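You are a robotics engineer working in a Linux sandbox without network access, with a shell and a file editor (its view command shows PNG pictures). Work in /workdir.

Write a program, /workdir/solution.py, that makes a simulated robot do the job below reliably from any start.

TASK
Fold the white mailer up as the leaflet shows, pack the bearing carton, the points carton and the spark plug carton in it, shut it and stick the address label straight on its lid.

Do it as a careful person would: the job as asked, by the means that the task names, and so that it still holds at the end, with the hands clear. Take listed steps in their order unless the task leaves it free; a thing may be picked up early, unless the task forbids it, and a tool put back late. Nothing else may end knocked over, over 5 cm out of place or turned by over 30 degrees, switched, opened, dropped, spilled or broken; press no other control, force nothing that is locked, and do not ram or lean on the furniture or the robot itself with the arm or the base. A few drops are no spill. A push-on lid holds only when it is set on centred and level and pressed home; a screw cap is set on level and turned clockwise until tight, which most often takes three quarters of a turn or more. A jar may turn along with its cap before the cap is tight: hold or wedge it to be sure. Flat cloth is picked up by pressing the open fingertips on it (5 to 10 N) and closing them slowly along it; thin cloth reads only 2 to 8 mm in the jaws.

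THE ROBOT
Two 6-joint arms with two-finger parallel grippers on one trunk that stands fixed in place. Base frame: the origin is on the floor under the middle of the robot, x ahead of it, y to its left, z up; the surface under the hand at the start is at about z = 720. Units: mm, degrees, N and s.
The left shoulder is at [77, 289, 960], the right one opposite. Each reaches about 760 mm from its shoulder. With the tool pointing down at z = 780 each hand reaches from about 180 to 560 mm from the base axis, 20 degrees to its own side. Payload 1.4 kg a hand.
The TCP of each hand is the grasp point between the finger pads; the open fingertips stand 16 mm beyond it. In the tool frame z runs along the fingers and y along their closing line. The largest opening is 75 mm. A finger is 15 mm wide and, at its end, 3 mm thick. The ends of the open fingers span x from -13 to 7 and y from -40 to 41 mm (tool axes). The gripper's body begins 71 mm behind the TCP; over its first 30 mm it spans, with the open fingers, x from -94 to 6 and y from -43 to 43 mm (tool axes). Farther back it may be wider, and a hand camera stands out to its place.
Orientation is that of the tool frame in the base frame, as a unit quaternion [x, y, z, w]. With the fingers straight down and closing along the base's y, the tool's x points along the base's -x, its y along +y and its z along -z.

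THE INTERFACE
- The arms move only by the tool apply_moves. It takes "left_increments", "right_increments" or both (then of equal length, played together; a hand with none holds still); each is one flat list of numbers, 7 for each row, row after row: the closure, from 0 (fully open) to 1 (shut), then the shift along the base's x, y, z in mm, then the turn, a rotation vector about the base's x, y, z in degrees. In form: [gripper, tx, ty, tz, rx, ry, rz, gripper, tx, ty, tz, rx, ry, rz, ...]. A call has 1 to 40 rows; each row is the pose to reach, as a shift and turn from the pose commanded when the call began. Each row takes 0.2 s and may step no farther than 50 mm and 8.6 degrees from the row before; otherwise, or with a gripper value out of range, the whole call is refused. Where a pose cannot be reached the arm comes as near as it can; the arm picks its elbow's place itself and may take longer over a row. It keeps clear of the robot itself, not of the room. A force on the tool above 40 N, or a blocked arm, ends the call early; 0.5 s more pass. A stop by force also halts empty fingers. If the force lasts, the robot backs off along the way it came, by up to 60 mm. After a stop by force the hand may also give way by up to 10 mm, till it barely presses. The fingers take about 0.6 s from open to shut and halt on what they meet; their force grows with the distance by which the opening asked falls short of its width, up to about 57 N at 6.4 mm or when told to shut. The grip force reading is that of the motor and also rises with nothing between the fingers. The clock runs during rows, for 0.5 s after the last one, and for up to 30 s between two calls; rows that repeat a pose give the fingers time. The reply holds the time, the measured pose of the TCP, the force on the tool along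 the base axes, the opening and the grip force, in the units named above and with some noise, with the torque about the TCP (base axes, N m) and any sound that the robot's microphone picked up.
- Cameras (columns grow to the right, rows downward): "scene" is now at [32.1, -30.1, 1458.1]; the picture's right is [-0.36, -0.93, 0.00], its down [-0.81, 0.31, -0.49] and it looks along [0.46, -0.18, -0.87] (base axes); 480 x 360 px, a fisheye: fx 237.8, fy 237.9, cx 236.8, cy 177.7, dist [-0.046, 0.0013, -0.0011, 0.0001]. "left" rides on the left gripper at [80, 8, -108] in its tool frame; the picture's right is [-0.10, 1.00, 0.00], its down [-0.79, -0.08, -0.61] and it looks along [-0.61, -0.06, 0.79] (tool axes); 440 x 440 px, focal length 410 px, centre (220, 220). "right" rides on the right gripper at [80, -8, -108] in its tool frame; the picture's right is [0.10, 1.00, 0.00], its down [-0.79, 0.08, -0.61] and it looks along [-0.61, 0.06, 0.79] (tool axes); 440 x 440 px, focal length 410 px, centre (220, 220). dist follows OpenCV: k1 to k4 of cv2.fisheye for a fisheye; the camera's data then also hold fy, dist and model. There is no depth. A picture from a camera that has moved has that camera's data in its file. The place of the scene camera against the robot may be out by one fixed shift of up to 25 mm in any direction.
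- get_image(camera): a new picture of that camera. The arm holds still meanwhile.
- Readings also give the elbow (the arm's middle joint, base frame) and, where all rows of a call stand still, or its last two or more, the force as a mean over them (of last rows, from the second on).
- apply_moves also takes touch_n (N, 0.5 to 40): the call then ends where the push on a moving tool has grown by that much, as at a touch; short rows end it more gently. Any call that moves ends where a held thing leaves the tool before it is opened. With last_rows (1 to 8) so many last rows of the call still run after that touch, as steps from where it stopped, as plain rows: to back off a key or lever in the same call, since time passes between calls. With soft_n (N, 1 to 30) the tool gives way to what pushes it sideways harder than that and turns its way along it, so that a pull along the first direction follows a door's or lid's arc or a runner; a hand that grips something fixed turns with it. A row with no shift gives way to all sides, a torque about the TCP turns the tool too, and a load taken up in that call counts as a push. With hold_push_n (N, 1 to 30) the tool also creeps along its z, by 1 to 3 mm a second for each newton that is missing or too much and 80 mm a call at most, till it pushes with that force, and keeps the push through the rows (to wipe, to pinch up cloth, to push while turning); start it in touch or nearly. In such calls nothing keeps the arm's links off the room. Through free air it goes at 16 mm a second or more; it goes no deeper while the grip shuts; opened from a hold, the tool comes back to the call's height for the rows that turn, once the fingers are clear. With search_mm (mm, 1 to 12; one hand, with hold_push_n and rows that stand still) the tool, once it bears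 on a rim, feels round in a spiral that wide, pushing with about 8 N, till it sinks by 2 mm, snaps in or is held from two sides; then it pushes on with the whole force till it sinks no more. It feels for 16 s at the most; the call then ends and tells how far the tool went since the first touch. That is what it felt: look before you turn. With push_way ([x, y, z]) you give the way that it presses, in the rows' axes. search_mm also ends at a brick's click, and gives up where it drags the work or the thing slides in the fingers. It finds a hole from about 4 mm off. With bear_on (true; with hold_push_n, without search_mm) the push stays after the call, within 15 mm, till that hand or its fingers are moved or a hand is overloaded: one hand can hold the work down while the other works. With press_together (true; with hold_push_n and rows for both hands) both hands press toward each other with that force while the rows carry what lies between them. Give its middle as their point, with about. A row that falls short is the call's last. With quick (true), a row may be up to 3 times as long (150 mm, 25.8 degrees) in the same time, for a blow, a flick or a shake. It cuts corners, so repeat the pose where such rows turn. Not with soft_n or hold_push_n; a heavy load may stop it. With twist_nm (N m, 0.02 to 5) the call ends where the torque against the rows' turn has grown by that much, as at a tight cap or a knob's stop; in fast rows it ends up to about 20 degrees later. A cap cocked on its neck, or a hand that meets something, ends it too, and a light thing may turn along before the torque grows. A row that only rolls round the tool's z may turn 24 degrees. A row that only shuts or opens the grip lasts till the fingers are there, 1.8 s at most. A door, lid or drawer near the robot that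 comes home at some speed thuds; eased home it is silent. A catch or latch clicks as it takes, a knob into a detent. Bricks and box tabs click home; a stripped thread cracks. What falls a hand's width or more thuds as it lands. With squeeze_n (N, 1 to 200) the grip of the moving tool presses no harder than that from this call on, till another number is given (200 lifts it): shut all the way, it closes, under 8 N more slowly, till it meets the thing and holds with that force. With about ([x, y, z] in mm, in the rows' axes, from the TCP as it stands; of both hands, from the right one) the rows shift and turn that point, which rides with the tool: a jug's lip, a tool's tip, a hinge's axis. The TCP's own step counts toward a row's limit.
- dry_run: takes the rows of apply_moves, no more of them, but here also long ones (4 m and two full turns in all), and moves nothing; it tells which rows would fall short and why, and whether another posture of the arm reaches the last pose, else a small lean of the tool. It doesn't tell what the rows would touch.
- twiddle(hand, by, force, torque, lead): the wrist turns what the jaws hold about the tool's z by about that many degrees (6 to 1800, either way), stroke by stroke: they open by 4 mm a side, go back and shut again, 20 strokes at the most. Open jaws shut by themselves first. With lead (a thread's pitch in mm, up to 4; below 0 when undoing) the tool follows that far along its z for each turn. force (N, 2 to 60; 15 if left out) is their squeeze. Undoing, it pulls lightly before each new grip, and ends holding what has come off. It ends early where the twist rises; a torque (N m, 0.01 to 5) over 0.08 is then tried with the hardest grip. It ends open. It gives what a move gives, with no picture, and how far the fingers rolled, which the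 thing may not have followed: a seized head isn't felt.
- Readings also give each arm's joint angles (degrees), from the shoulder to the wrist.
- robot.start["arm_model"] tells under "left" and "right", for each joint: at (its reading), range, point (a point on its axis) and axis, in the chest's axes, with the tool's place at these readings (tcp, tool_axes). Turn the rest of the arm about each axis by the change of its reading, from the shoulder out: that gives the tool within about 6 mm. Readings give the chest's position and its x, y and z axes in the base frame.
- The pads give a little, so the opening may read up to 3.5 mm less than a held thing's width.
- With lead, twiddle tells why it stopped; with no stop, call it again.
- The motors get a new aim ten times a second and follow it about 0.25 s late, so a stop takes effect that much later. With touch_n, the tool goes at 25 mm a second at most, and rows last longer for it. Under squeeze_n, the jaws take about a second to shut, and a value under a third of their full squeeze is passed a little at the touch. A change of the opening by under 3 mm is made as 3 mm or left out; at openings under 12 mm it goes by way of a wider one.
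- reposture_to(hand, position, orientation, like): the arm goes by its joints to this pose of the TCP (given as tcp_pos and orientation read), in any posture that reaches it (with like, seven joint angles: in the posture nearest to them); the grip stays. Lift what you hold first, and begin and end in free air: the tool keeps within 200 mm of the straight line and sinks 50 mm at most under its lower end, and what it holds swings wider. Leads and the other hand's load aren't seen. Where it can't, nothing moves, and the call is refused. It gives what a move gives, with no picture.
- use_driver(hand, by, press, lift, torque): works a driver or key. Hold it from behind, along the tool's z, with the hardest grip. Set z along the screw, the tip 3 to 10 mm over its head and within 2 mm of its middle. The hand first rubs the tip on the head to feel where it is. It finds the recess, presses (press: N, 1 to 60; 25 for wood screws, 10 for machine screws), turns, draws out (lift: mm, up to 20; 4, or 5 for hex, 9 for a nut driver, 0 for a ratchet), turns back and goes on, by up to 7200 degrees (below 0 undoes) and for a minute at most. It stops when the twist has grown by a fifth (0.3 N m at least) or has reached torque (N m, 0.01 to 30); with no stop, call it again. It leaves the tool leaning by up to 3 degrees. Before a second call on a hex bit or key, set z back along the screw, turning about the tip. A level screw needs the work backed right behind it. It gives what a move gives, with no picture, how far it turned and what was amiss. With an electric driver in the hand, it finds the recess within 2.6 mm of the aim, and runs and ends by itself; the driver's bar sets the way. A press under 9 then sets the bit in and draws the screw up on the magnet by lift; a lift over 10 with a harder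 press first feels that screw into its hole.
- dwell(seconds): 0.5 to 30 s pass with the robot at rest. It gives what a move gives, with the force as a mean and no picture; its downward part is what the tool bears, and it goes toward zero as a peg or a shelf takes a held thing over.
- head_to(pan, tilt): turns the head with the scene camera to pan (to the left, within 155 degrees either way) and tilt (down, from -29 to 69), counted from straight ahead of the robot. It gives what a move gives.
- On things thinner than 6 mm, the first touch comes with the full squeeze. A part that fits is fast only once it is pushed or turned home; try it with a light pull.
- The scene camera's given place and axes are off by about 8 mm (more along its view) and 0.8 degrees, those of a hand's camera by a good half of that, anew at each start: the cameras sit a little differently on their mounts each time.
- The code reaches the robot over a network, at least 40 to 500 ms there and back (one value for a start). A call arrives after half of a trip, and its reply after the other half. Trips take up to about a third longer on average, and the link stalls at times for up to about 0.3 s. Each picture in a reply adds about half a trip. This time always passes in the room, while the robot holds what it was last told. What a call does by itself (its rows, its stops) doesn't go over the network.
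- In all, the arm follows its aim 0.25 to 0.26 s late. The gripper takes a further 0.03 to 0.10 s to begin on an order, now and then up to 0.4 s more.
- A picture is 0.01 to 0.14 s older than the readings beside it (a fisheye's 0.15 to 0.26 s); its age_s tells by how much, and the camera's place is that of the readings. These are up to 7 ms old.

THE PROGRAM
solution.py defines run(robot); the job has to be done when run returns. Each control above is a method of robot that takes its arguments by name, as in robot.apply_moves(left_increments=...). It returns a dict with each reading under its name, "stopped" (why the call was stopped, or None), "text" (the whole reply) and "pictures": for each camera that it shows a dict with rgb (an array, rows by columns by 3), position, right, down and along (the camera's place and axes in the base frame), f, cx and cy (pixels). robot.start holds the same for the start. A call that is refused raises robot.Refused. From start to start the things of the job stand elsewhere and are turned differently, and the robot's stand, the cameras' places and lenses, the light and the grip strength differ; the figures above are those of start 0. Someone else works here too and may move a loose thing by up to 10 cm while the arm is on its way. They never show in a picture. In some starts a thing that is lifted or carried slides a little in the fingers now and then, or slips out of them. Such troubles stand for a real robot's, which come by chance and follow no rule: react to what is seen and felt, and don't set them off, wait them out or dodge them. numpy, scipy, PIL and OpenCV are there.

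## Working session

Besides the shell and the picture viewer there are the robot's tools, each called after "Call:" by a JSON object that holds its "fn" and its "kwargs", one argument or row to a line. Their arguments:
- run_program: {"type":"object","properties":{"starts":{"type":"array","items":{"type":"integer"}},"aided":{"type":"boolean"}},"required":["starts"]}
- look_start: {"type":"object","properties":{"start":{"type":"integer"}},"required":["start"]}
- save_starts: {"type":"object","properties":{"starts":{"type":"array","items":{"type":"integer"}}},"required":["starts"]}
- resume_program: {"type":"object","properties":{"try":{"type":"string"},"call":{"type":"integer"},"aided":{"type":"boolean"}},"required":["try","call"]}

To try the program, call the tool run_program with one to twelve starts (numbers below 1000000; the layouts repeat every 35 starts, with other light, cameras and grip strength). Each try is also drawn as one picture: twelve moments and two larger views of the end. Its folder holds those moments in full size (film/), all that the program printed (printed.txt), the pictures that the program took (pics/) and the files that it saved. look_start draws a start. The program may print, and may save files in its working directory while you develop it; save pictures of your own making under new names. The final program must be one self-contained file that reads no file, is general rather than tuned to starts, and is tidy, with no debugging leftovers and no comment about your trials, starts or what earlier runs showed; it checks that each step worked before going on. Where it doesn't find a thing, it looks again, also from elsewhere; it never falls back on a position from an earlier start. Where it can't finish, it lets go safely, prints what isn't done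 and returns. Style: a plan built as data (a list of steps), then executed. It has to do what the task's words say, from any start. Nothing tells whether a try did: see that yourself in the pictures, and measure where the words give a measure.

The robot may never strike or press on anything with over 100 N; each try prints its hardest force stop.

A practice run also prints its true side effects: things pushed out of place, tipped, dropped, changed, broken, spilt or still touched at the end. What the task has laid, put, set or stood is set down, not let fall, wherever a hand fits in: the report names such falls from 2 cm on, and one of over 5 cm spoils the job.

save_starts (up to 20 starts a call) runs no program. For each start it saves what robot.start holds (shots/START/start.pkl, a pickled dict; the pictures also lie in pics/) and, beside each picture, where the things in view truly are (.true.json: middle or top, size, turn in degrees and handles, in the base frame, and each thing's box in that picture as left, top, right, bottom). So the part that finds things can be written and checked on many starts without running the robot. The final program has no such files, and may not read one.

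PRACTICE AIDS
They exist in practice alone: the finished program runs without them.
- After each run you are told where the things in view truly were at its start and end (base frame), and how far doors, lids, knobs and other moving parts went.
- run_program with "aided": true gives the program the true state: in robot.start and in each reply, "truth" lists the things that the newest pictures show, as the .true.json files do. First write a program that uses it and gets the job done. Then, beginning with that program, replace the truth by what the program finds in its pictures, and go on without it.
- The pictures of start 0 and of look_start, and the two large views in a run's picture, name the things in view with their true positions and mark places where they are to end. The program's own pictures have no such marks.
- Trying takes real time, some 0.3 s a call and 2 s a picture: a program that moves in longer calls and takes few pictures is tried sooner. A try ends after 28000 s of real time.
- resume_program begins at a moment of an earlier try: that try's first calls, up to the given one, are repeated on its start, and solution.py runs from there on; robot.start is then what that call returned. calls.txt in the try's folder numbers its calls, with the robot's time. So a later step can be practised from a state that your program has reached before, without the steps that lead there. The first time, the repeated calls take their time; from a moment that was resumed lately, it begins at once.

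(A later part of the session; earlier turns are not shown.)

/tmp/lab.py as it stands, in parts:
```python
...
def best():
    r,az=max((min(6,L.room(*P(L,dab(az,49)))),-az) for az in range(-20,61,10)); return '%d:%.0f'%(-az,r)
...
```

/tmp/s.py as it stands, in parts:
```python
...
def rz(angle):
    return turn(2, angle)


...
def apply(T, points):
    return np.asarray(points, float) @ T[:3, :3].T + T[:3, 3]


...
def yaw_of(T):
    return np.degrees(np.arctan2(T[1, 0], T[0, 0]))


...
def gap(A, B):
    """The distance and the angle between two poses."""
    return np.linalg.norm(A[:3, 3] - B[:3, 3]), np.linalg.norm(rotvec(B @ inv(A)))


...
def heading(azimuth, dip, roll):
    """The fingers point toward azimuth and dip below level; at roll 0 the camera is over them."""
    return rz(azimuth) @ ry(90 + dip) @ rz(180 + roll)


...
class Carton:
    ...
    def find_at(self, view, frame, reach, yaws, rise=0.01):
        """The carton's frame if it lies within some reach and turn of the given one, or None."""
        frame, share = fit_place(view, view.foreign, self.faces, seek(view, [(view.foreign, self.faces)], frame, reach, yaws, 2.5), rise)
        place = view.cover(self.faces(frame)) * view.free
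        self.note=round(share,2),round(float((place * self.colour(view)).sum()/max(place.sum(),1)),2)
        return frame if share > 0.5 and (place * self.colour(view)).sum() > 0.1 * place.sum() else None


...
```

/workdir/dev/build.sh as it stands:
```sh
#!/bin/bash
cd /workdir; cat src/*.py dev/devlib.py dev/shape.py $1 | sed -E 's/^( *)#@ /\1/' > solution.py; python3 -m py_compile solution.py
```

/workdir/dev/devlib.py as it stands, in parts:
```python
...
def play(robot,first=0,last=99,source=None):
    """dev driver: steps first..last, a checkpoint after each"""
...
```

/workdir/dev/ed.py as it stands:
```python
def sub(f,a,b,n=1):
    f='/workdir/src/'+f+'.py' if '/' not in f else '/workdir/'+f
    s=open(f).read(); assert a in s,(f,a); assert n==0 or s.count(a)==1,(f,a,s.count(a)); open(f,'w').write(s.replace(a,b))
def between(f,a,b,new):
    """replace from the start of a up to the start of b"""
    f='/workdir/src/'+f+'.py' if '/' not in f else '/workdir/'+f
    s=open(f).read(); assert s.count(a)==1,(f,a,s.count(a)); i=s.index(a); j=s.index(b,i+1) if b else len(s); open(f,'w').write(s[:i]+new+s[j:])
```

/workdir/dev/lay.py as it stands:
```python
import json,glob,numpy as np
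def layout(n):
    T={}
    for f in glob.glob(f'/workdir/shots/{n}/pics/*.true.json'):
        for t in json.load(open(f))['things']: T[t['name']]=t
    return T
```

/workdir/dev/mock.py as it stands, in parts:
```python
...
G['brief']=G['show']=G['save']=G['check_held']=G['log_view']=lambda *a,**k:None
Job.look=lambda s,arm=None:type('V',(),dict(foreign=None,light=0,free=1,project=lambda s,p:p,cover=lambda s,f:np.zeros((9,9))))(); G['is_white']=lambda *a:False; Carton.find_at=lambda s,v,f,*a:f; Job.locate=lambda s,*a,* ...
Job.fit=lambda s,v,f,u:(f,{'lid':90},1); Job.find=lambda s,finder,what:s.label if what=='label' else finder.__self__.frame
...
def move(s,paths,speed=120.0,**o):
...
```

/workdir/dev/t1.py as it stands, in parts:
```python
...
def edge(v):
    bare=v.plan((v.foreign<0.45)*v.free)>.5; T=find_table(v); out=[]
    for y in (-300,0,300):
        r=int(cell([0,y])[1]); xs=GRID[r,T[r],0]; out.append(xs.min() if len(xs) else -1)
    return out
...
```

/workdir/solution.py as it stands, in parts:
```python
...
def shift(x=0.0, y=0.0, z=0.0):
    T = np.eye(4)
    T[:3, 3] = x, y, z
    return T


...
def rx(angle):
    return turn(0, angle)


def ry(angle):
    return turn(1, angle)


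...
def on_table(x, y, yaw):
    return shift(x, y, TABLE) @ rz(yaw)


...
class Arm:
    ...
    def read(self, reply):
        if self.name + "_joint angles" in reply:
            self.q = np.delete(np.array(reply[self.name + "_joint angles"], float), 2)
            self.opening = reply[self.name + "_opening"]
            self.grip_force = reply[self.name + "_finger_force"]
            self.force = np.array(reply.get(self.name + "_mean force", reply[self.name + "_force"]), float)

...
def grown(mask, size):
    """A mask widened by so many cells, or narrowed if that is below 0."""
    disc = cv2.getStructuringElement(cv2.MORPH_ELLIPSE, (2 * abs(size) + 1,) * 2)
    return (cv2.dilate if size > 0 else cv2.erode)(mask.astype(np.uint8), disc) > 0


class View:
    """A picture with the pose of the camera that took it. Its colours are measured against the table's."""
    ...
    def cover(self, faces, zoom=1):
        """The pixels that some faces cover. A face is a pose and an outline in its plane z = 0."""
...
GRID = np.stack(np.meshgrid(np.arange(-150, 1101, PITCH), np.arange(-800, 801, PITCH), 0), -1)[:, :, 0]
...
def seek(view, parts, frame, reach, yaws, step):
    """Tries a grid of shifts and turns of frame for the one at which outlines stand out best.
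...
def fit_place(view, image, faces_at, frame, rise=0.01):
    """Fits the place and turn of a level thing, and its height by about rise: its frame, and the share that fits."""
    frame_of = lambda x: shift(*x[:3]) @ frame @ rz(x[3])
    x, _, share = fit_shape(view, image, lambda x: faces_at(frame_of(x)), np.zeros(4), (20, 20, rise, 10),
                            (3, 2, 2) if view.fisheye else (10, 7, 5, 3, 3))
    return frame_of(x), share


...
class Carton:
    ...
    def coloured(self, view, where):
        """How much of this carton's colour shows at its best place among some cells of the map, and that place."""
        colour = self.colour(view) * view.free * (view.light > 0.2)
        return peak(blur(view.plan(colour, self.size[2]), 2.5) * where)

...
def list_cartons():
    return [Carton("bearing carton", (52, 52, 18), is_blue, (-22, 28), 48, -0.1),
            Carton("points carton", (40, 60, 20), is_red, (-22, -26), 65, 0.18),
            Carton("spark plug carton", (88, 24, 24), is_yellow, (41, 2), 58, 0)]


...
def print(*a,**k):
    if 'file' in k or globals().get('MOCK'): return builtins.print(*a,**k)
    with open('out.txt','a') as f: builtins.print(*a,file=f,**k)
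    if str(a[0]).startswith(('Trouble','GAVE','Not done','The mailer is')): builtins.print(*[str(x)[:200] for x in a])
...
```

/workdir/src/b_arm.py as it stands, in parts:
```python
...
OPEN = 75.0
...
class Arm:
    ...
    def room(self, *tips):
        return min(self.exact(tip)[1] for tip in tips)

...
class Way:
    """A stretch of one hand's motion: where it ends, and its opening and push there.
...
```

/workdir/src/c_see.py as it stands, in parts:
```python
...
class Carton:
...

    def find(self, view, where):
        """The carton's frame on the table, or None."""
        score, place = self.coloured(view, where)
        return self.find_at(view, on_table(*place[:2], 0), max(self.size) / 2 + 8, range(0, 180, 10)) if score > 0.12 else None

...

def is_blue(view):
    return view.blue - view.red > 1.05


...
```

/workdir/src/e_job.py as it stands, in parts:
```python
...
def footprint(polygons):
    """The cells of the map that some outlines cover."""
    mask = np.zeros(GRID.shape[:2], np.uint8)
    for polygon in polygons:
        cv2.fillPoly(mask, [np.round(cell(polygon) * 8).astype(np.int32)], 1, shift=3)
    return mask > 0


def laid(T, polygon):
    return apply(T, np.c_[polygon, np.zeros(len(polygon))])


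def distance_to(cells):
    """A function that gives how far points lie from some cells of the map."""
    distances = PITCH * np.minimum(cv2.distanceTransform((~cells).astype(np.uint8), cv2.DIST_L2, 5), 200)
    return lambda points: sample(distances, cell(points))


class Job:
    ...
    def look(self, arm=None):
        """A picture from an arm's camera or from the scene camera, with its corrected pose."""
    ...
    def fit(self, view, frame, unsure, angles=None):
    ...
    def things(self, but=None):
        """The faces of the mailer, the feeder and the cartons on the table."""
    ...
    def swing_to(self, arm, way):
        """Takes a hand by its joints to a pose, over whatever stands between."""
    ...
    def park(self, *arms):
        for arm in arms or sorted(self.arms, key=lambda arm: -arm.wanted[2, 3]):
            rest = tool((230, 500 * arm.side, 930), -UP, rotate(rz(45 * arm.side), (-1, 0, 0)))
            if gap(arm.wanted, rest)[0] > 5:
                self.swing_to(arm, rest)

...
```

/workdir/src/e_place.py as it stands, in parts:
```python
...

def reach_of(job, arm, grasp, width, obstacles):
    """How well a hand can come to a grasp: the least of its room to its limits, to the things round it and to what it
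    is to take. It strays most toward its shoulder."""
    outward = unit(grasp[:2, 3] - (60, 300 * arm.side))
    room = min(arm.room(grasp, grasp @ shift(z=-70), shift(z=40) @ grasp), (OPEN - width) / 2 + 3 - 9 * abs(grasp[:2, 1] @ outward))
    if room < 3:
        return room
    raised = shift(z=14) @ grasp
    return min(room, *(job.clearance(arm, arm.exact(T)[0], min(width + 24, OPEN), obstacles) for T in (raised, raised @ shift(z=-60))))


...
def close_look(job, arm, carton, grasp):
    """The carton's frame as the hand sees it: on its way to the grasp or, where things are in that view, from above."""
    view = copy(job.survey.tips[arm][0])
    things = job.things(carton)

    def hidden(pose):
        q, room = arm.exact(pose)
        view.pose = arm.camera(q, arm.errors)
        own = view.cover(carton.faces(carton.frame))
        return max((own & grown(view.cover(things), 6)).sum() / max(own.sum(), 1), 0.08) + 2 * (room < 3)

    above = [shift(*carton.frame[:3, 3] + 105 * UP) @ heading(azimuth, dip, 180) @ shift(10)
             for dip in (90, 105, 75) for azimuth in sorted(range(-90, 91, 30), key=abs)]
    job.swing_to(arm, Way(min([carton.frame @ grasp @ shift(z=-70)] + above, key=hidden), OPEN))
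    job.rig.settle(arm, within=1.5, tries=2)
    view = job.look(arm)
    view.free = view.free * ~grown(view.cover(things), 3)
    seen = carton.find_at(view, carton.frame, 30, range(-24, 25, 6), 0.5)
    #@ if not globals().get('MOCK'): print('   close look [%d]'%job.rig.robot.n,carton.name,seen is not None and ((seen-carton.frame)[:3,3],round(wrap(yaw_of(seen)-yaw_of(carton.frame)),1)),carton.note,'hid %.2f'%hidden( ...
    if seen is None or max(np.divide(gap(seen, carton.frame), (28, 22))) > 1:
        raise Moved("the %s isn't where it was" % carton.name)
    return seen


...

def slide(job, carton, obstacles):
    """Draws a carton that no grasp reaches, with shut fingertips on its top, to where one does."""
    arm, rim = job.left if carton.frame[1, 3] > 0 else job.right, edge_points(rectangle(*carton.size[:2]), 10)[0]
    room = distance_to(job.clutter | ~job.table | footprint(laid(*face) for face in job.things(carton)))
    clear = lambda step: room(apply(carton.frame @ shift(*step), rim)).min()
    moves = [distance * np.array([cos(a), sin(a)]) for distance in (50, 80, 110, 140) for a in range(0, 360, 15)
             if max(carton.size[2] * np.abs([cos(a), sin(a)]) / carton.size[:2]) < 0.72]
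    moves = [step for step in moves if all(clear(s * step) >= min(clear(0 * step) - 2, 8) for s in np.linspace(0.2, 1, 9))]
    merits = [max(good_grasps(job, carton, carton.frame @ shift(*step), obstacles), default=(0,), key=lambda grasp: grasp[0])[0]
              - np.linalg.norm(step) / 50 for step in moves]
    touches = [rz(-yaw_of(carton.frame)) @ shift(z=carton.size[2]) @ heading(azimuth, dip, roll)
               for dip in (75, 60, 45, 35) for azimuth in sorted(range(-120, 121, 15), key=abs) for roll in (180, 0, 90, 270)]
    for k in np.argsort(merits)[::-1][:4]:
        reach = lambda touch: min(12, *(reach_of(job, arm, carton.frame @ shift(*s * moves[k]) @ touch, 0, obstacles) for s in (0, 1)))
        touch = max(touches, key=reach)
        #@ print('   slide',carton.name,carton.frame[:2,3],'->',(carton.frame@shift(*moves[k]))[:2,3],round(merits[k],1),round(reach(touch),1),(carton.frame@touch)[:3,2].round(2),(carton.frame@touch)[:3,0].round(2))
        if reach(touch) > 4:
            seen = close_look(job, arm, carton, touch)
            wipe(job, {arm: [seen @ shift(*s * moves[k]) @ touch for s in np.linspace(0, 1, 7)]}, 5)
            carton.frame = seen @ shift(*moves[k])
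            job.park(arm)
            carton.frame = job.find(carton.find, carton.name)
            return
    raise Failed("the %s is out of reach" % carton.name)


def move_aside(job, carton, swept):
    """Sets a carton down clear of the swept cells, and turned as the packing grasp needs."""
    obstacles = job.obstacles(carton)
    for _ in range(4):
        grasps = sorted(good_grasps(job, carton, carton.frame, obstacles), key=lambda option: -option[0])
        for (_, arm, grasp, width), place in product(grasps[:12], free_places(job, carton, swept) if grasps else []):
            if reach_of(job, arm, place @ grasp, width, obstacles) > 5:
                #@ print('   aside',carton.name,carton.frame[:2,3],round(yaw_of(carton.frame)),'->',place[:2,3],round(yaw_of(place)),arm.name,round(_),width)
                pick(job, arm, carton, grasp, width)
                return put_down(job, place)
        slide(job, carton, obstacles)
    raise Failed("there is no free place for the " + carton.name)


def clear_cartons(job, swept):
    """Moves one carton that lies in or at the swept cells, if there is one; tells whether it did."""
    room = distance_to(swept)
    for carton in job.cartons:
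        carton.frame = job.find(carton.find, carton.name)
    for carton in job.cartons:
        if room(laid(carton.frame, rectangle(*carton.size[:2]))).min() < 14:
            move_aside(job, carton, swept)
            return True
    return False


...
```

```bash
cd /workdir; cat dev/pv.py; cat > /tmp/stand.py <<'E'
import sys,glob,pickle,os,time
G={'__name__':'sol'}; exec(compile(open('/workdir/solution.py').read(),'solution.py','exec'),G); globals().update({k:v for k,v in G.items() if not k.startswith('__') and k!='print'})
def load(f):
    d=pickle.load(open(f,'rb')); v=View(d['picture']); v.pose=d['pose']; v.free=np.unpackbits(d['free'])[:v.free.size].reshape(v.free.shape).astype(np.float32); return v,d
def stances(c):
    x,y,z=c.size
    return [np.eye(4),shift(0,z/2,y/2)@rx(90),shift(-z/2,0,x/2)@ry(90)]
for run in sorted(glob.glob('/workdir/runs/109_*')):
    fs=sorted(glob.glob(run+'/v_*scene.pkl'))
    fs=fs[1:-1:14] + (fs[-2:] if run[-2:] in('47','49','39') else [])
    for f in fs:
        v,d=load(f)
        for c in list_cartons()[:2]:
            t=d['truth'].get(c.name)
            if not t or np.hypot(*(np.array(t['centre'][:2])-d['frame'][:2,3]))<110: continue
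            where=np.linalg.norm(GRID[...,:2]-t['centre'][:2],axis=-1)<80
            score,place=c.coloured(v,where); out=[]
            if score<0.12: print(f[14:],c.name,'not seen',score); continue
            for S in stances(c):
                faces=lambda T:c.faces(T@S)
                fr,share=fit_place(v,v.foreign,faces,seek(v,[(v.foreign,faces)],on_table(*place[:2],0),max(c.size)/2+8,range(0,180,10),2.5))
                m=v.cover(faces(fr)); near=grown(m,4)*v.free; obj=(v.foreign>0.5)*near
                out.append('%.2f iou %.2f e%s'%(share,(obj*m).sum()/np.maximum(obj,m*v.free).sum(),(fr[:2,3]-t['centre'][:2]).round()))
            print(f[18:],c.name[:5],t['centre'][2],*out,sep=' | ')
E
python3 /tmp/stand.py 2>&1 | cut -c1-170
```

```text
"""pv.py run call... : logged views with the true cartons drawn in"""
import sys,pickle,glob,numpy as np,cv2
src=open('/workdir/solution.py').read(); G={'__name__':'sol'}; exec(compile(src,'solution.py','exec'),G); globals().update({k:v for k,v in G.items() if not k.startswith('__') and k!='print'})
def load(run,n):
    f=glob.glob('/workdir/runs/%s/v_%04d_*.pkl'%(run,int(n)))[0]; d=pickle.load(open(f,'rb')); v=View(d['picture']); v.pose=d['pose']
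    v.free=np.unpackbits(d['free'])[:v.rgb.shape[0]*v.rgb.shape[1]].reshape(v.rgb.shape[:2]).astype(np.float32); return v,d
if __name__=='__main__':
    ims=[]
    for n in sys.argv[2:]:
        v,d=load(sys.argv[1],n); im=np.ascontiguousarray(v.rgb[...,::-1]).astype(np.uint8); k=2 if im.shape[0]==360 else 1.5
        im=cv2.resize(im,None,fx=k,fy=k,interpolation=cv2.INTER_CUBIC)
        if k==2: im=im[30:690]
        for nm,t in d['truth'].items():
            if 'carton' in nm or 'label' in nm or nm=='white mailer': print(n,nm,t['centre'],t.get('yaw'),t.get('tilt'))
        ims.append(im[:660])
    cv2.imwrite('/workdir/v/a.png',np.hstack(ims))
start115/v_0010_scene.pkl | beari | 729.0 | 0.47 iou 0.71 e[ 1. 15.] | 0.59 iou 0.54 e[-5. 24.] | 0.59 iou 0.54 e[-5. 24.]
start115/v_0010_scene.pkl | point | 730.0 | 0.84 iou 0.89 e[12.  4.] | 0.39 iou 0.75 e[ 0. 16.] | 0.81 iou 0.61 e[-4.  5.]
start115/v_0309_scene.pkl | beari | 729.0 | 0.72 iou 0.92 e[-12.   6.] | 0.56 iou 0.66 e[-33.  -8.] | 0.56 iou 0.66 e[-33.  -8.]
start115/v_0309_scene.pkl | point | 730.0 | 0.90 iou 0.87 e[-5.  1.] | 0.45 iou 0.63 e[-19.  19.] | 0.78 iou 0.52 e[-17.  -1.]
start115/v_0475_scene.pkl | beari | 729.0 | 0.70 iou 0.92 e[-13.   6.] | 0.56 iou 0.67 e[-33.  -8.] | 0.56 iou 0.67 e[-33.  -8.]
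start115/v_0475_scene.pkl | point | 730.0 | 0.90 iou 0.87 e[-4.  1.] | 0.50 iou 0.64 e[-18.  19.] | 0.67 iou 0.71 e[-11.   6.]
start115/v_0714_scene.pkl | beari | 729.0 | 0.71 iou 0.93 e[-13.   6.] | 0.56 iou 0.68 e[-32.  -8.] | 0.56 iou 0.68 e[-32.  -8.]
start115/v_0714_scene.pkl | point | 730.0 | 0.92 iou 0.82 e[-5.  4.] | 0.63 iou 0.64 e[-17.  20.] | 0.50 iou 0.53 e[-11.  23.]
start115/v_1020_scene.pkl | beari | 729.0 | 0.74 iou 0.87 e[-16.   3.] | 0.56 iou 0.66 e[-33.  -8.] | 0.56 iou 0.66 e[-33.  -8.]
109_start115/v_1020_scene.pkl points carton not seen 0.0
start139/v_0035_scene.pkl | beari | 729.0 | 0.54 iou 0.76 e[ 9. 15.] | 0.53 iou 0.70 e[-9. -8.] | 0.53 iou 0.70 e[-9. -8.]
start139/v_0035_scene.pkl | point | 730.0 | 0.91 iou 0.92 e[ 5. -5.] | 0.54 iou 0.73 e[-10.   5.] | 0.67 iou 0.74 e[2. 7.]
start139/v_0268_scene.pkl | beari | 729.0 | 0.50 iou 0.85 e[-9. -3.] | 0.50 iou 0.71 e[-24. -21.] | 0.50 iou 0.71 e[-24. -21.]
start139/v_0268_scene.pkl | point | 730.0 | 0.98 iou 0.92 e[-10.  -3.] | 0.53 iou 0.73 e[-23.   6.] | 0.65 iou 0.76 e[-14.   7.]
start139/v_0423_scene.pkl | beari | 729.0 | 0.76 iou 0.86 e[-10.  -7.] | 0.81 iou 0.74 e[-20. -22.] | 0.81 iou 0.74 e[-20. -22.]
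start139/v_0423_scene.pkl | point | 730.0 | 0.97 iou 0.92 e[-9. -3.] | 0.52 iou 0.74 e[-22.   7.] | 0.61 iou 0.77 e[-13.   7.]
start139/v_0626_scene.pkl | beari | 729.0 | 0.56 iou 0.82 e[-6.  1.] | 0.49 iou 0.73 e[-23. -20.] | 0.49 iou 0.73 e[-23. -20.]
start139/v_0626_scene.pkl | point | 730.0 | 0.98 iou 0.93 e[-9. -3.] | 0.48 iou 0.75 e[-21.   6.] | 0.54 iou 0.77 e[-13.   6.]
109_start139/v_0961_scene.pkl bearing carton not seen 0.0
start139/v_0961_scene.pkl | point | 730.0 | 0.98 iou 0.91 e[-9. -3.] | 0.52 iou 0.74 e[-22.   7.] | 0.58 iou 0.76 e[-13.   7.]
start139/v_1256_scene.pkl | point | 750.0 | 0.63 iou 0.72 e[ -1. -15.] | 0.94 iou 0.88 e[-10.  -2.] | 0.56 iou 0.70 e[-9. -4.]
start139/v_1302_scene.pkl | point | 750.0 | 0.62 iou 0.72 e[ -1. -15.] | 0.96 iou 0.87 e[-9. -3.] | 0.54 iou 0.72 e[-7. -6.]
start139/v_1325_scene.pkl | point | 750.0 | 0.66 iou 0.73 e[ -2. -14.] | 0.93 iou 0.88 e[-9. -2.] | 0.57 iou 0.71 e[-8. -5.]
start47/v_0035_scene.pkl | beari | 729.0 | 0.56 iou 0.79 e[ 1. -1.] | 0.46 iou 0.70 e[-10.  -4.] | 0.46 iou 0.70 e[-10.  -4.]
start47/v_0035_scene.pkl | point | 730.0 | 0.90 iou 0.88 e[-19.  -9.] | 0.52 iou 0.62 e[-20.   9.] | 0.72 iou 0.90 e[-21.  -3.]
start47/v_0325_scene.pkl | beari | 729.0 | 0.65 iou 0.89 e[-5. -7.] | 0.46 iou 0.72 e[ -8. -11.] | 0.46 iou 0.72 e[ -8. -11.]
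start47/v_0325_scene.pkl | point | 730.0 | 0.88 iou 0.88 e[-12.  -5.] | 0.50 iou 0.64 e[-14.  12.] | 0.79 iou 0.88 e[-15.   0.]
start47/v_0495_scene.pkl | beari | 729.0 | 0.65 iou 0.89 e[-5. -7.] | 0.44 iou 0.73 e[ -8. -11.] | 0.44 iou 0.73 e[ -8. -11.]
start47/v_0495_scene.pkl | point | 730.0 | 0.92 iou 0.88 e[-11.  -5.] | 0.50 iou 0.64 e[-14.  12.] | 0.77 iou 0.88 e[-15.   0.]
start47/v_0805_scene.pkl | beari | 729.0 | 0.66 iou 0.90 e[-5. -6.] | 0.43 iou 0.72 e[ -8. -12.] | 0.43 iou 0.72 e[ -8. -12.]
start47/v_0805_scene.pkl | point | 730.0 | 0.89 iou 0.87 e[-12.  -6.] | 0.50 iou 0.63 e[-14.  12.] | 0.78 iou 0.88 e[-15.   0.]
start47/v_1053_scene.pkl | point | 730.0 | 0.90 iou 0.88 e[-12.  -5.] | 0.51 iou 0.64 e[-14.  12.] | 0.78 iou 0.88 e[-15.   0.]
start47/v_1214_scene.pkl | point | 750.0 | 0.49 iou 0.49 e[-10. -21.] | 0.92 iou 0.69 e[-14.  -4.] | 0.85 iou 0.63 e[-10.  -9.]
start47/v_1250_scene.pkl | point | 750.0 | 0.46 iou 0.39 e[ -9. -36.] | 0.92 iou 0.70 e[-15.  -4.] | 0.82 iou 0.63 e[-10. -10.]
start48/v_0035_scene.pkl | beari | 729.0 | 0.52 iou 0.83 e[-13.  18.] | 0.44 iou 0.62 e[-21.  15.] | 0.44 iou 0.62 e[-21.  15.]
start48/v_0035_scene.pkl | point | 730.0 | 0.83 iou 0.92 e[-10. -10.] | 0.43 iou 0.61 e[-19.  14.] | 0.77 iou 0.62 e[-23.  -5.]
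start48/v_0324_scene.pkl | beari | 729.0 | 0.68 iou 0.88 e[-12.  -2.] | 0.52 iou 0.71 e[-29. -15.] | 0.52 iou 0.71 e[-29. -15.]
start48/v_0324_scene.pkl | point | 730.0 | 0.89 iou 0.91 e[-12.  -5.] | 0.42 iou 0.63 e[-24.  18.] | 0.79 iou 0.65 e[-24.   2.]
start48/v_0488_scene.pkl | beari | 729.0 | 0.52 iou 0.90 e[-12.  -3.] | 0.54 iou 0.68 e[-30. -14.] | 0.54 iou 0.68 e[-30. -14.]
start48/v_0488_scene.pkl | point | 730.0 | 0.97 iou 0.94 e[-12.  -4.] | 0.43 iou 0.61 e[-22.  18.] | 0.81 iou 0.63 e[-25.   1.]
start48/v_0816_scene.pkl | beari | 729.0 | 0.60 iou 0.80 e[-16.  -6.] | 0.56 iou 0.67 e[-32. -14.] | 0.56 iou 0.67 e[-32. -14.]
start48/v_0816_scene.pkl | point | 730.0 | 0.96 iou 0.91 e[-12.  -5.] | 0.44 iou 0.61 e[-22.  18.] | 0.75 iou 0.63 e[-24.   2.]
start48/v_1059_scene.pkl | beari | 729.0 | 0.58 iou 0.81 e[-17.  -6.] | 0.57 iou 0.70 e[-32. -14.] | 0.57 iou 0.70 e[-32. -14.]
start48/v_1059_scene.pkl | point | 730.0 | 0.97 iou 0.89 e[-13.  -4.] | 0.58 iou 0.79 e[-19.   9.] | 0.62 iou 0.76 e[-18.   3.]
start49/v_0035_scene.pkl | beari | 729.0 | 0.52 iou 0.81 e[21. 16.] | 0.50 iou 0.64 e[15.  1.] | 0.50 iou 0.64 e[15.  1.]
start49/v_0035_scene.pkl | point | 730.0 | 0.92 iou 0.85 e[32. -5.] | 0.45 iou 0.55 e[ 8. 11.] | 0.70 iou 0.85 e[26. -0.]
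start49/v_0382_scene.pkl | beari | 729.0 | 0.67 iou 0.80 e[ 6. -2.] | 0.49 iou 0.69 e[  7. -13.] | 0.49 iou 0.69 e[  7. -13.]
start49/v_0382_scene.pkl | point | 730.0 | 0.90 iou 0.84 e[10. -4.] | 0.39 iou 0.58 e[-8. 15.] | 0.77 iou 0.87 e[4. 2.]
start49/v_0532_scene.pkl | beari | 729.0 | 0.61 iou 0.84 e[13.  2.] | 0.51 iou 0.69 e[  7. -13.] | 0.51 iou 0.69 e[  7. -13.]
start49/v_0532_scene.pkl | point | 730.0 | 0.92 iou 0.83 e[10. -5.] | 0.41 iou 0.56 e[-12.  13.] | 0.75 iou 0.89 e[4. 1.]
start49/v_0764_scene.pkl | beari | 729.0 | 0.56 iou 0.83 e[ 6. -4.] | 0.55 iou 0.73 e[-10. -15.] | 0.55 iou 0.73 e[-10. -15.]
109_start49/v_1066_scene.pkl bearing carton not seen 0.0
start49/v_1066_scene.pkl | point | 730.0 | 0.92 iou 0.83 e[10. -4.] | 0.41 iou 0.55 e[-12.  13.] | 0.65 iou 0.88 e[4. 1.]
start49/v_1375_scene.pkl | point | 750.0 | 0.58 iou 0.69 e[ 16. -21.] | 0.94 iou 0.81 e[ 8. -3.] | 0.65 iou 0.76 e[ 11. -10.]
start49/v_1398_scene.pkl | point | 750.0 | 0.59 iou 0.68 e[ 17. -22.] | 0.94 iou 0.82 e[ 8. -4.] | 0.72 iou 0.74 e[ 11. -10.]
start51/v_0035_scene.pkl | beari | 729.0 | 0.54 iou 0.67 e[-1. -8.] | 0.50 iou 0.62 e[-15.  -7.] | 0.50 iou 0.62 e[-15.  -7.]
start51/v_0035_scene.pkl | point | 730.0 | 0.70 iou 0.87 e[  1. -19.] | 0.68 iou 0.73 e[-21. -10.] | 0.81 iou 0.59 e[ -5. -27.]
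start51/v_0348_scene.pkl | beari | 729.0 | 0.61 iou 0.87 e[-6. -3.] | 0.48 iou 0.65 e[ -7. -12.] | 0.48 iou 0.65 e[ -7. -12.]
start51/v_0348_scene.pkl | point | 730.0 | 0.92 iou 0.89 e[-3. -4.] | 0.57 iou 0.76 e[-14.  10.] | 0.53 iou 0.80 e[-10.   0.]
start51/v_0494_scene.pkl | beari | 729.0 | 0.66 iou 0.90 e[-6. -3.] | 0.50 iou 0.66 e[ -8. -12.] | 0.50 iou 0.66 e[ -8. -12.]
start51/v_0494_scene.pkl | point | 730.0 | 0.92 iou 0.86 e[-3.  0.] | 0.52 iou 0.71 e[-14.  18.] | 0.67 iou 0.78 e[-7.  2.]
start51/v_0824_scene.pkl | beari | 729.0 | 0.69 iou 0.89 e[-6. -2.] | 0.51 iou 0.66 e[ -8. -12.] | 0.51 iou 0.65 e[ -8. -12.]
start51/v_0824_scene.pkl | point | 730.0 | 0.86 iou 0.88 e[-3. -4.] | 0.56 iou 0.73 e[-14.   9.] | 0.55 iou 0.72 e[-5.  2.]
start51/v_1095_scene.pkl | point | 730.0 | 0.83 iou 0.88 e[-3. -4.] | 0.47 iou 0.75 e[-14.   9.] | 0.58 iou 0.70 e[-4.  3.]
start53/v_0035_scene.pkl | beari | 729.0 | 0.66 iou 0.75 e[39. 12.] | 0.44 iou 0.59 e[20. 13.] | 0.44 iou 0.59 e[20. 13.]
start53/v_0035_scene.pkl | point | 730.0 | 0.92 iou 0.92 e[30. -7.] | 0.48 iou 0.76 e[19.  2.] | 0.63 iou 0.69 e[31.  0.]
start53/v_0300_scene.pkl | beari | 729.0 | 0.60 iou 0.87 e[10. -3.] | 0.63 iou 0.69 e[-12. -18.] | 0.63 iou 0.69 e[-12. -18.]
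start53/v_0300_scene.pkl | point | 730.0 | 0.95 iou 0.85 e[ 2. -9.] | 0.51 iou 0.67 e[-9.  1.] | 0.64 iou 0.83 e[-4.  0.]
start53/v_0496_scene.pkl | beari | 729.0 | 0.57 iou 0.90 e[ 4. -7.] | 0.58 iou 0.68 e[-12. -19.] | 0.58 iou 0.68 e[-12. -19.]
start53/v_0496_scene.pkl | point | 730.0 | 0.88 iou 0.86 e[ 3. -9.] | 0.41 iou 0.61 e[-11.  14.] | 0.68 iou 0.84 e[-3. -1.]
start53/v_0880_scene.pkl | beari | 729.0 | 0.60 iou 0.86 e[10. -3.] | 0.63 iou 0.67 e[-13. -18.] | 0.63 iou 0.67 e[-13. -18.]
start53/v_0880_scene.pkl | point | 730.0 | 0.89 iou 0.85 e[ 2. -9.] | 0.56 iou 0.67 e[-9.  1.] | 0.67 iou 0.86 e[-3. -1.]
109_start53/v_1135_scene.pkl bearing carton not seen 0.010409607
start53/v_1135_scene.pkl | point | 730.0 | 0.88 iou 0.85 e[ 3. -9.] | 0.42 iou 0.61 e[-11.  13.] | 0.65 iou 0.83 e[-2. -1.]
start55/v_0035_scene.pkl | beari | 729.0 | 0.60 iou 0.76 e[33. 27.] | 0.61 iou 0.72 e[23. 12.] | 0.61 iou 0.72 e[23. 12.]
start55/v_0035_scene.pkl | point | 730.0 | 0.81 iou 0.92 e[21. 11.] | 0.66 iou 0.65 e[26. 14.] | 0.87 iou 0.65 e[18. 23.]
start55/v_0320_scene.pkl | beari | 729.0 | 0.64 iou 0.88 e[-1. -0.] | 0.55 iou 0.69 e[-18. -12.] | 0.55 iou 0.69 e[-18. -12.]
start55/v_0320_scene.pkl | point | 730.0 | 0.94 iou 0.93 e[-1. -0.] | 0.59 iou 0.64 e[4. 4.] | 0.82 iou 0.64 e[-4. 12.]
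start55/v_0484_scene.pkl | beari | 729.0 | 0.67 iou 0.90 e[1. 0.] | 0.54 iou 0.69 e[-18. -12.] | 0.54 iou 0.69 e[-18. -12.]
start55/v_0484_scene.pkl | point | 730.0 | 0.89 iou 0.92 e[-1. -0.] | 0.63 iou 0.66 e[3. 4.] | 0.82 iou 0.65 e[-5. 12.]
start55/v_0748_scene.pkl | beari | 729.0 | 0.70 iou 0.90 e[0. 0.] | 0.55 iou 0.70 e[-18. -12.] | 0.55 iou 0.70 e[-18. -12.]
start55/v_0748_scene.pkl | point | 730.0 | 0.95 iou 0.93 e[-1. -0.] | 0.74 iou 0.62 e[-5. 15.] | 0.80 iou 0.65 e[-4. 12.]
start55/v_1048_scene.pkl | beari | 729.0 | 0.76 iou 0.90 e[1. 0.] | 0.56 iou 0.70 e[-18. -12.] | 0.56 iou 0.70 e[-18. -12.]
start55/v_1048_scene.pkl | point | 730.0 | 0.90 iou 0.93 e[-1. -0.] | 0.65 iou 0.67 e[3. 3.] | 0.86 iou 0.65 e[-4. 12.]
start56/v_0035_scene.pkl | beari | 729.0 | 0.52 iou 0.68 e[26.  1.] | 0.45 iou 0.61 e[6. 5.] | 0.45 iou 0.61 e[6. 5.]
start56/v_0035_scene.pkl | point | 730.0 | 0.56 iou 0.89 e[ 19. -16.] | 0.51 iou 0.62 e[4. 7.] | 0.58 iou 0.76 e[ 16. -12.]
start56/v_0307_scene.pkl | beari | 729.0 | 0.61 iou 0.87 e[2. 0.] | 0.48 iou 0.63 e[-15.  -3.] | 0.48 iou 0.63 e[-15.  -3.]
start56/v_0307_scene.pkl | point | 730.0 | 0.81 iou 0.83 e[ 9. -1.] | 0.65 iou 0.78 e[-10.   6.] | 0.74 iou 0.66 e[-7.  4.]
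start56/v_0509_scene.pkl | beari | 729.0 | 0.55 iou 0.87 e[ 2. -0.] | 0.47 iou 0.64 e[-15.  -2.] | 0.47 iou 0.64 e[-15.  -2.]
start56/v_0509_scene.pkl | point | 730.0 | 0.70 iou 0.91 e[8. 2.] | 0.48 iou 0.63 e[-4. 22.] | 0.63 iou 0.79 e[8. 5.]
start56/v_0768_scene.pkl | beari | 729.0 | 0.57 iou 0.86 e[2. 0.] | 0.49 iou 0.64 e[-15.  -2.] | 0.49 iou 0.64 e[-15.  -2.]
start56/v_0768_scene.pkl | point | 730.0 | 0.68 iou 0.89 e[8. 2.] | 0.49 iou 0.66 e[-4. 21.] | 0.63 iou 0.77 e[8. 5.]
start56/v_1059_scene.pkl | beari | 729.0 | 0.58 iou 0.87 e[2. 0.] | 0.50 iou 0.63 e[-15.  -3.] | 0.50 iou 0.63 e[-15.  -3.]
start56/v_1059_scene.pkl | point | 730.0 | 0.66 iou 0.92 e[9. 1.] | 0.47 iou 0.65 e[-4. 20.] | 0.63 iou 0.77 e[8. 5.]
start59/v_0035_scene.pkl | beari | 729.0 | 0.47 iou 0.71 e[39. 20.] | 0.50 iou 0.64 e[27. 24.] | 0.50 iou 0.64 e[27. 24.]
start59/v_0035_scene.pkl | point | 730.0 | 0.66 iou 0.91 e[32. -1.] | 0.56 iou 0.68 e[13. -4.] | 0.53 iou 0.80 e[30.  0.]
start59/v_0310_scene.pkl | beari | 729.0 | 0.58 iou 0.80 e[ 4. -9.] | 0.60 iou 0.65 e[-11. -19.] | 0.60 iou 0.65 e[-11. -19.]
start59/v_0310_scene.pkl | point | 730.0 | 0.81 iou 0.90 e[ 3. -8.] | 0.51 iou 0.67 e[ 2. 10.] | 0.71 iou 0.84 e[ 0. -4.]
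start59/v_0476_scene.pkl | beari | 729.0 | 0.59 iou 0.87 e[10. -3.] | 0.53 iou 0.67 e[-12. -18.] | 0.53 iou 0.67 e[-12. -18.]
start59/v_0476_scene.pkl | point | 730.0 | 0.81 iou 0.90 e[ 3. -8.] | 0.50 iou 0.67 e[ 2. 10.] | 0.78 iou 0.87 e[-1. -3.]
start59/v_0740_scene.pkl | beari | 729.0 | 0.58 iou 0.78 e[  4. -10.] | 0.55 iou 0.66 e[-12. -18.] | 0.55 iou 0.66 e[-12. -18.]
start59/v_0740_scene.pkl | point | 730.0 | 0.81 iou 0.90 e[ 3. -8.] | 0.50 iou 0.67 e[ 3. 10.] | 0.60 iou 0.85 e[-1. -2.]
start59/v_1060_scene.pkl | beari | 729.0 | 0.58 iou 0.80 e[ 4. -9.] | 0.48 iou 0.67 e[-11. -18.] | 0.48 iou 0.67 e[-11. -18.]
start59/v_1060_scene.pkl | point | 730.0 | 0.89 iou 0.86 e[-0. -6.] | 0.55 iou 0.74 e[-10.   7.] | 0.54 iou 0.76 e[-6.  2.]
start60/v_0013_scene.pkl | beari | 729.0 | 0.48 iou 0.70 e[23.  7.] | 0.46 iou 0.56 e[-8. -6.] | 0.46 iou 0.56 e[-8. -6.]
start60/v_0013_scene.pkl | point | 730.0 | 0.71 iou 0.86 e[  3. -30.] | 0.58 iou 0.64 e[-17. -20.] | 0.86 iou 0.63 e[  3. -18.]
start60/v_0283_scene.pkl | beari | 729.0 | 0.63 iou 0.88 e[-2. -3.] | 0.54 iou 0.67 e[-19. -14.] | 0.54 iou 0.67 e[-19. -14.]
start60/v_0283_scene.pkl | point | 730.0 | 0.96 iou 0.91 e[-6. -4.] | 0.41 iou 0.76 e[-18.   6.] | 0.70 iou 0.74 e[-13.   2.]
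start60/v_0459_scene.pkl | beari | 729.0 | 0.58 iou 0.88 e[-2. -3.] | 0.55 iou 0.67 e[-19. -14.] | 0.55 iou 0.67 e[-19. -14.]
start60/v_0459_scene.pkl | point | 730.0 | 0.90 iou 0.92 e[-6. -4.] | 0.54 iou 0.64 e[-27.   7.] | 0.63 iou 0.75 e[-12.   2.]
start60/v_0775_scene.pkl | beari | 729.0 | 0.65 iou 0.88 e[-2. -3.] | 0.56 iou 0.67 e[-18. -14.] | 0.56 iou 0.67 e[-18. -14.]
start60/v_0775_scene.pkl | point | 730.0 | 0.94 iou 0.91 e[-7. -3.] | 0.54 iou 0.64 e[-27.   7.] | 0.67 iou 0.74 e[-12.   2.]
start60/v_1027_scene.pkl | point | 730.0 | 0.94 iou 0.91 e[-7. -3.] | 0.52 iou 0.64 e[-28.   7.] | 0.66 iou 0.75 e[-12.   2.]
start68/v_0035_scene.pkl | beari | 729.0 | 0.60 iou 0.84 e[11.  4.] | 0.50 iou 0.81 e[  2. -14.] | 0.50 iou 0.81 e[  2. -14.]
start68/v_0035_scene.pkl | point | 730.0 | 0.92 iou 0.94 e[10.  1.] | 0.52 iou 0.67 e[ 7. 17.] | 0.68 iou 0.69 e[12.  3.]
start68/v_0344_scene.pkl | beari | 729.0 | 0.59 iou 0.85 e[-0. -6.] | 0.58 iou 0.83 e[-10. -21.] | 0.57 iou 0.83 e[-10. -21.]
start68/v_0344_scene.pkl | point | 730.0 | 0.92 iou 0.87 e[-2. -7.] | 0.50 iou 0.71 e[-14.   9.] | 0.55 iou 0.79 e[-7. -1.]
start68/v_0507_scene.pkl | beari | 729.0 | 0.59 iou 0.85 e[ 0. -6.] | 0.48 iou 0.87 e[ -9. -17.] | 0.48 iou 0.87 e[ -9. -17.]
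start68/v_0507_scene.pkl | point | 730.0 | 0.94 iou 0.95 e[-4. -5.] | 0.56 iou 0.70 e[-13.  10.] | 0.63 iou 0.86 e[-12.   0.]
start68/v_0808_scene.pkl | beari | 729.0 | 0.63 iou 0.84 e[ 1. -6.] | 0.57 iou 0.84 e[-10. -20.] | 0.57 iou 0.84 e[-10. -20.]
start68/v_0808_scene.pkl | point | 730.0 | 1.00 iou 0.89 e[-3. -4.] | 0.57 iou 0.74 e[-14.  10.] | 0.69 iou 0.83 e[-11.   0.]
109_start68/v_1073_scene.pkl bearing carton not seen 0.0
start68/v_1073_scene.pkl | point | 730.0 | 0.93 iou 0.87 e[-3. -7.] | 0.49 iou 0.71 e[-14.  10.] | 0.58 iou 0.80 e[-10.  -0.]
```

```bash
cd /workdir/dev; python3 - <<'E'
from ed import *
between('c_see','''    def find(self, view, where):
        """The carton's frame on the table''','''def is_blue''','''    def match(self, view, frame, reach, yaws, rise=0.01, stance=np.eye(4)):
        """The carton's best fit within some reach and turn of a frame: its frame, and the share of its outline that fits."""
        faces_at = lambda T: self.faces(T @ stance)
        frame, share = fit_place(view, view.foreign, faces_at, seek(view, [(view.foreign, faces_at)], frame, reach, yaws, 2.5), rise)
        place = view.cover(faces_at(frame)) * view.free
        #@ self.note=round(share,2),round(float((place * self.colour(view)).sum()/max(place.sum(),1)),2)
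        return frame, share * ((place * self.colour(view)).sum() > 0.1 * place.sum())

    def sight(self, view, where, stance=np.eye(4)):
        """The same for the place, among some cells of the map, where its colour shows best."""
        score, place = self.coloured(view, where)
        return self.match(view, on_table(*place[:2], 0), max(self.size) / 2 + 8, range(0, 180, 10), stance=stance) if score > 0.12 else (None, 0)

    def find(self, view, where):
        """The carton's frame if it lies flat on the table, or None."""
        frame, share = self.sight(view, where)
        return frame if share > 0.42 else None


''')
sub('e_place','''    seen = carton.find_at(view, carton.frame, 30, range(-24, 25, 6), 0.5)''','''    seen, share = carton.match(view, carton.frame, 30, range(-24, 25, 6), 0.5)''')
sub('e_place','''    if seen is None or max(np.divide(gap(seen, carton.frame), (28, 22))) > 1:''','''    if share < 0.5 or max(np.divide(gap(seen, carton.frame), (28, 22))) > 1:''')
sub('e_place','''def move_aside(job, carton, swept):''','''def lay_flat(job, carton):
    """Tips a carton over, if a mishap has left it standing on a narrow face."""
    view, where = job.look(), grown(job.table, -4)
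    stances = [shift(0, carton.size[2] / 2, carton.size[1 - k] / 2) @ rx(90) @ rz(90 * k) for k in (0, 1)]
    frame, share, stance = max(((*carton.sight(view, where, stance), stance) for stance in stances), key=lambda fit: fit[1])
    #@ print('   standing?',carton.name,round(share,2),round(carton.sight(view, where)[1],2))
    if share < carton.sight(view, where)[1] + 0.2:
        return
    arm, height, obstacles = job.left if frame[1, 3] > 0 else job.right, 2 * stance[2, 3], job.obstacles(carton)
    carton.frame, room = frame @ stance, room_for(job, carton)
    frame = max(frame, frame @ rz(180), key=lambda T: room(apply(T, [(0, height, 0)])).min())
    points = apply(frame, [(0, -45, height + 30), (0, -45, height - 12), (0, 25, height - 5), (0, 25, height + 30)])
    path = max(([shift(*point) @ touch for point in points] for touch in TOUCHES),
               key=lambda path: min(12, *(reach_of(job, arm, T, 0, obstacles) for T in path[1:3])))
    job.swing_to(arm, Way(path[0], 0))
    job.rig.move({arm: path[1:]}, 60)
    job.park(arm)


def move_aside(job, carton, swept):''')
sub('e_place','''    room = distance_to(job.clutter | ~job.table | footprint(laid(*face) for face in job.things(carton)))
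    clear = lambda step''','''    room = room_for(job, carton)
    clear = lambda step''')
sub('e_place','''    touches = [rz(-yaw_of(carton.frame)) @ shift(z=carton.size[2]) @ heading(azimuth, dip, roll)
               for dip in (75, 60, 45, 35) for azimuth in sorted(range(-120, 121, 15), key=abs) for roll in (180, 0, 90, 270)]
''','''    touches = [rz(-yaw_of(carton.frame)) @ shift(z=carton.size[2]) @ touch for touch in TOUCHES]
''')
sub('e_place','''def slide(job, carton, obstacles):''','''def room_for(job, carton):
    """A function that tells how far points are from the other things and from the table's edge."""
    return distance_to(job.clutter | ~job.table | footprint(laid(*face) for face in job.things(carton)))


def slide(job, carton, obstacles):''')
sub('e_place','''def reach_of(job, arm, grasp, width, obstacles):''','''TOUCHES = [heading(azimuth, dip, roll) for dip in (75, 60, 45, 35) for azimuth in sorted(range(-120, 121, 15), key=abs)
           for roll in (180, 0, 90, 270)]


def reach_of(job, arm, grasp, width, obstacles):''')
sub('e_place','''    for carton in job.cartons:
        carton.frame = job.find(carton.find, carton.name)
    for carton in job.cartons:
        if room''','''    for carton in job.cartons:
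        if job.setbacks:
            lay_flat(job, carton)
        carton.frame = job.find(carton.find, carton.name)
    for carton in job.cartons:
        if room''')
E
sed -i 's/Carton.find_at=lambda s,v,f,\*a:f;/Carton.match=lambda s,v,f,*a,**k:(f,1);/' mock.py; grep -n "find_at" ../src/*.py *.py | cut -c1-120; sed -n '150,200p' devlib.py; cat x.py; grep -c . /tmp/m1.txt /tmp/m2.txt; grep -h "FAILED\|####" /tmp/m1.txt /tmp/m2.txt | cut -c1-150 | grep -B1 FAILED
```

```text
closetest.py:23:            s=c.find_at(v,shift(*rng.uniform(-10,10,2))@T@rz(rng.uniform(-12,12)),30,range(-24,25,6),5.0
            if int(n) in T and (best is None or abs(T[int(n)]-t)<=best[0]): best=abs(T[int(n)]-t),os.path.basename(d),name
    print('RESUMED',best)
    return best[1:],int(re.search(r'\d+',best[2]).group())+1
def popped(default=None):
    import fcntl
    with open('/workdir/dev/queue.txt','r+') as f:
        fcntl.flock(f,fcntl.LOCK_EX); L=f.read().splitlines(); f.seek(0); f.truncate(); f.write('\n'.join(L[1:]))
    print('PARAMS',L[:1]); return eval(L[0]) if L else default
X={}
def go(robot,last=99,count=None):
    source,first=auto(robot)
    return play(robot,first,last if count is None else first+count-1,source)
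def run(robot):
    go(robot)
/tmp/m1.txt:492
/tmp/m2.txt:442
```

```bash
cd /workdir; tail -4 runs/109_start47/calls.txt; grep -h "####\|aside points\| s$" /tmp/m1.txt | head -24 | cut -c1-130; cat > dev/t.py <<'E'
_restore=restore
def restore(robot,run,name):
    job=_restore(robot,run,name)
    for a in job.arms: a.read(robot.start); a.goal=a.q.copy(); a.aim=a.q.copy(); a.adrift=True; a.width=min(a.opening,OPEN)
    job.rig.calls+=500
    return job
def run(robot):
    play(robot,14,15,('109_start47','s13'))
E
dev/build.sh dev/t.py
```

```text
1285 2221.9 s dwell
1286 2222.1 s get_image
1287 2222.3 s get_image
1288 2222.5 s get_image
#### layout 0 [(368, 90, -90), (416, 20, -90), (416, 20, -90), (415, 10, -90), (395, 10, -90), (440, 0, -90)]
   aside points carton [ 330. -422.] 86 -> [ 420. -340.] 0 right 13 40
   15 s
#### layout 1 [(368, 90, -90), (416, 40, -88), (416, 40, -88), (415, 40, -88), (395, 130, -90), (440, 20, -90)]
   aside points carton [ 429. -454.] -86 -> [ 400. -340.] 180 right 13 40
   18 s
#### layout 2 [(368, 90, -90), (416, 20, -90), (416, 20, -90), (415, 10, -90), (389, 50, -89), (440, 0, -90)]
   17 s
#### layout 3 [(368, 90, -90), (416, 20, -90), (416, 20, -90), (415, 10, -90), (395, 10, -90), (440, 0, -90)]
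   aside points carton [ 383. -293.] 100 -> [ 420. -340.] 0 right 13 40
   18 s
#### layout 4 [(368, 90, -90), (410, 20, -90), (410, 20, -90), (415, 10, -90), (395, 90, -88), (440, 0, -90)]
   aside points carton [ 580. -206.] -3 -> [ 340. -440.] -40 right 9 40
   18 s
#### layout 5 [(368, 90, -90), (410, 20, -90), (410, 20, -90), (415, 10, -90), (395, 10, -90), (440, 0, -90)]
   aside points carton [ 421. -365.] -118 -> [ 420. -340.] 0 right 12 40
   18 s
#### layout 6 [(368, 90, -90), (416, 0, -92), (416, 0, -92), (409, 40, -88), (389, 130, -86), (440, 30, -90)]
   aside points carton [ 425. -264.] -99 -> [ 420. -340.] 0 right 12 40
   18 s
#### layout 7 [(368, 90, -90), (416, 20, -90), (416, 20, -90), (415, 10, -90), (389, 100, -87), (440, 0, -90)]
   aside points carton [ 332. -454.] -130 -> [ 380. -340.] 0 right 13 40
   15 s
#### layout 8 [(368, 90, -90), (416, 20, -90), (416, 20, -90), (415, 10, -90), (389, 40, -89), (440, 0, -90)]
```

Call:
{"fn": "resume_program", "kwargs": {
  "try": "109_start47",
  "call": 1285,
  "aided": true
}}

```text
start 47: the program ran to its end; ended at 2470 s after 172 calls; force stops 1, the hardest at 40 N; side effects: none; picture: runs/110_start47/film.png
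truly, at the start (base frame, mm): white mailer middle [473.0, -91.0, 721.0], turned 2.0 degrees; bearing carton middle [568.0, 318.0, 729.0], turned -37.0 degrees; white mailer inside top [473.0, -87.0, 723.0], turned 2.0 degrees; points carton middle [318.0, -317.0, 730.0], turned -130.0 degrees; spark plug carton middle [324.0, 230.0, 732.0], turned 87.0 degrees; address label middle [517.0, -296.0, 795.0], turned -76.0 degrees; white mailer left front ear middle [350.0, -187.0, 721.0], turned to -0.0 degrees (shut 90.0, open 0.0); white mailer left outer wall middle [339.0, -97.0, 721.0], turned to 0.0 degrees (shut 90.0, open 0.0); white mailer left wall top middle [306.0, -98.0, 721.0], turned to 0.0 degrees (shut 90.0, open 0.0); white mailer left inner wall middle [272.0, -100.0, 721.0], turned to 0.0 degrees (shut 90.0, open 0.0); white mailer front wall middle [477.0, -183.0, 721.0], turned to 0.0 degrees (shut 90.0, open 0.0); white mailer left back ear middle [342.0, -6.0, 721.0], turned to 0.0 degrees (shut 90.0, open 0.0); label feeder middle [554.0, -287.0, 757.0], turned -76.0 degrees; white mailer back wall middle [469.0, 1.0, 721.0], turned to -0.0 degrees (shut 90.0, open 0.0); white mailer left lid wing middle [351.0, 87.0, 721.0], turned to 0.0 degrees (shut 90.0, open 0.0); white mailer right front ear middle [604.0, -177.0, 721.0], turned to -0.0 degrees (shut 90.0, open 0.0)
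truly, at the end (base frame, mm): white mailer middle [451.0, 4.0, 721.0], turned -89.0 degrees; bearing carton middle [477.0, 29.0, 732.0], turned -89.0 degrees; white mailer inside top [455.0, 4.0, 723.0], turned -89.0 degrees; points carton middle [426.0, 24.0, 733.0], turned 91.0 degrees; spark plug carton middle [456.0, -33.0, 735.0], turned -179.0 degrees; address label middle [517.0, -296.0, 795.0], turned -76.0 degrees; white mailer left lid wing middle [511.0, 120.0, 844.0], turned to 0.0 degrees (shut 90.0, open 0.0); white mailer left wall top middle [449.0, 104.0, 783.0], turned to 80.9 degrees (shut 90.0, open 0.0); white mailer left inner wall middle [449.0, 101.0, 754.0], turned to 98.3 degrees (shut 90.0, open 0.0); white mailer tuck flap middle [513.0, 5.0, 929.0], turned to 0.0 degrees (shut 90.0, open 0.0); white mailer front wall middle [389.0, 3.0, 752.0], turned to 89.9 degrees (shut 90.0, open 0.0); white mailer lid middle [513.0, 5.0, 842.0], turned to 0.5 degrees (shut 90.0, open 0.0); label feeder middle [554.0, -287.0, 757.0], turned -76.0 degrees; white mailer back wall middle [512.0, 5.0, 752.0], turned to 89.5 degrees (shut 90.0, open 0.0)
truly, parts that move: white mailer left front ear turns from 90 (shut) to 0 (open) degrees: -0 at the start, -69.8 to 164.3 on the way, 89.6 at the end; white mailer left outer wall turns from 90 (shut) to 0 (open) degrees: 0 at the start, 0 to 90.6 on the way, 89.6 at the end; white mailer left wall top turns from 90 (shut) to 0 (open) degrees: 0 at the start, -0.4 to 98 on the way, 80.9 at the end; white mailer left inner wall turns from 90 (shut) to 0 (open) degrees: 0 at the start, 0 to 110.4 on the way, 98.3 at the end; white mailer front wall turns from 90 (shut) to 0 (open) degrees: 0 at the start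, 0 to 158.3 on the way, 89.9 at the end; white mailer left back ear turns from 90 (shut) to 0 (open) degrees: 0 at the start, -34.7 to 159.7 on the way, 89.5 at the end; white mailer back wall turns from 90 (shut) to 0 (open) degrees: -0 at the start, -0.2 to 149.6 on the way, 89.5 at the end; white mailer left lid wing turns from 90 (shut) to 0 (open) degrees: 0 at the start, -13.7 to 34 on the way, 0 at the end
Trouble as I tried to pack the points carton: the points carton isn't where it was.
```

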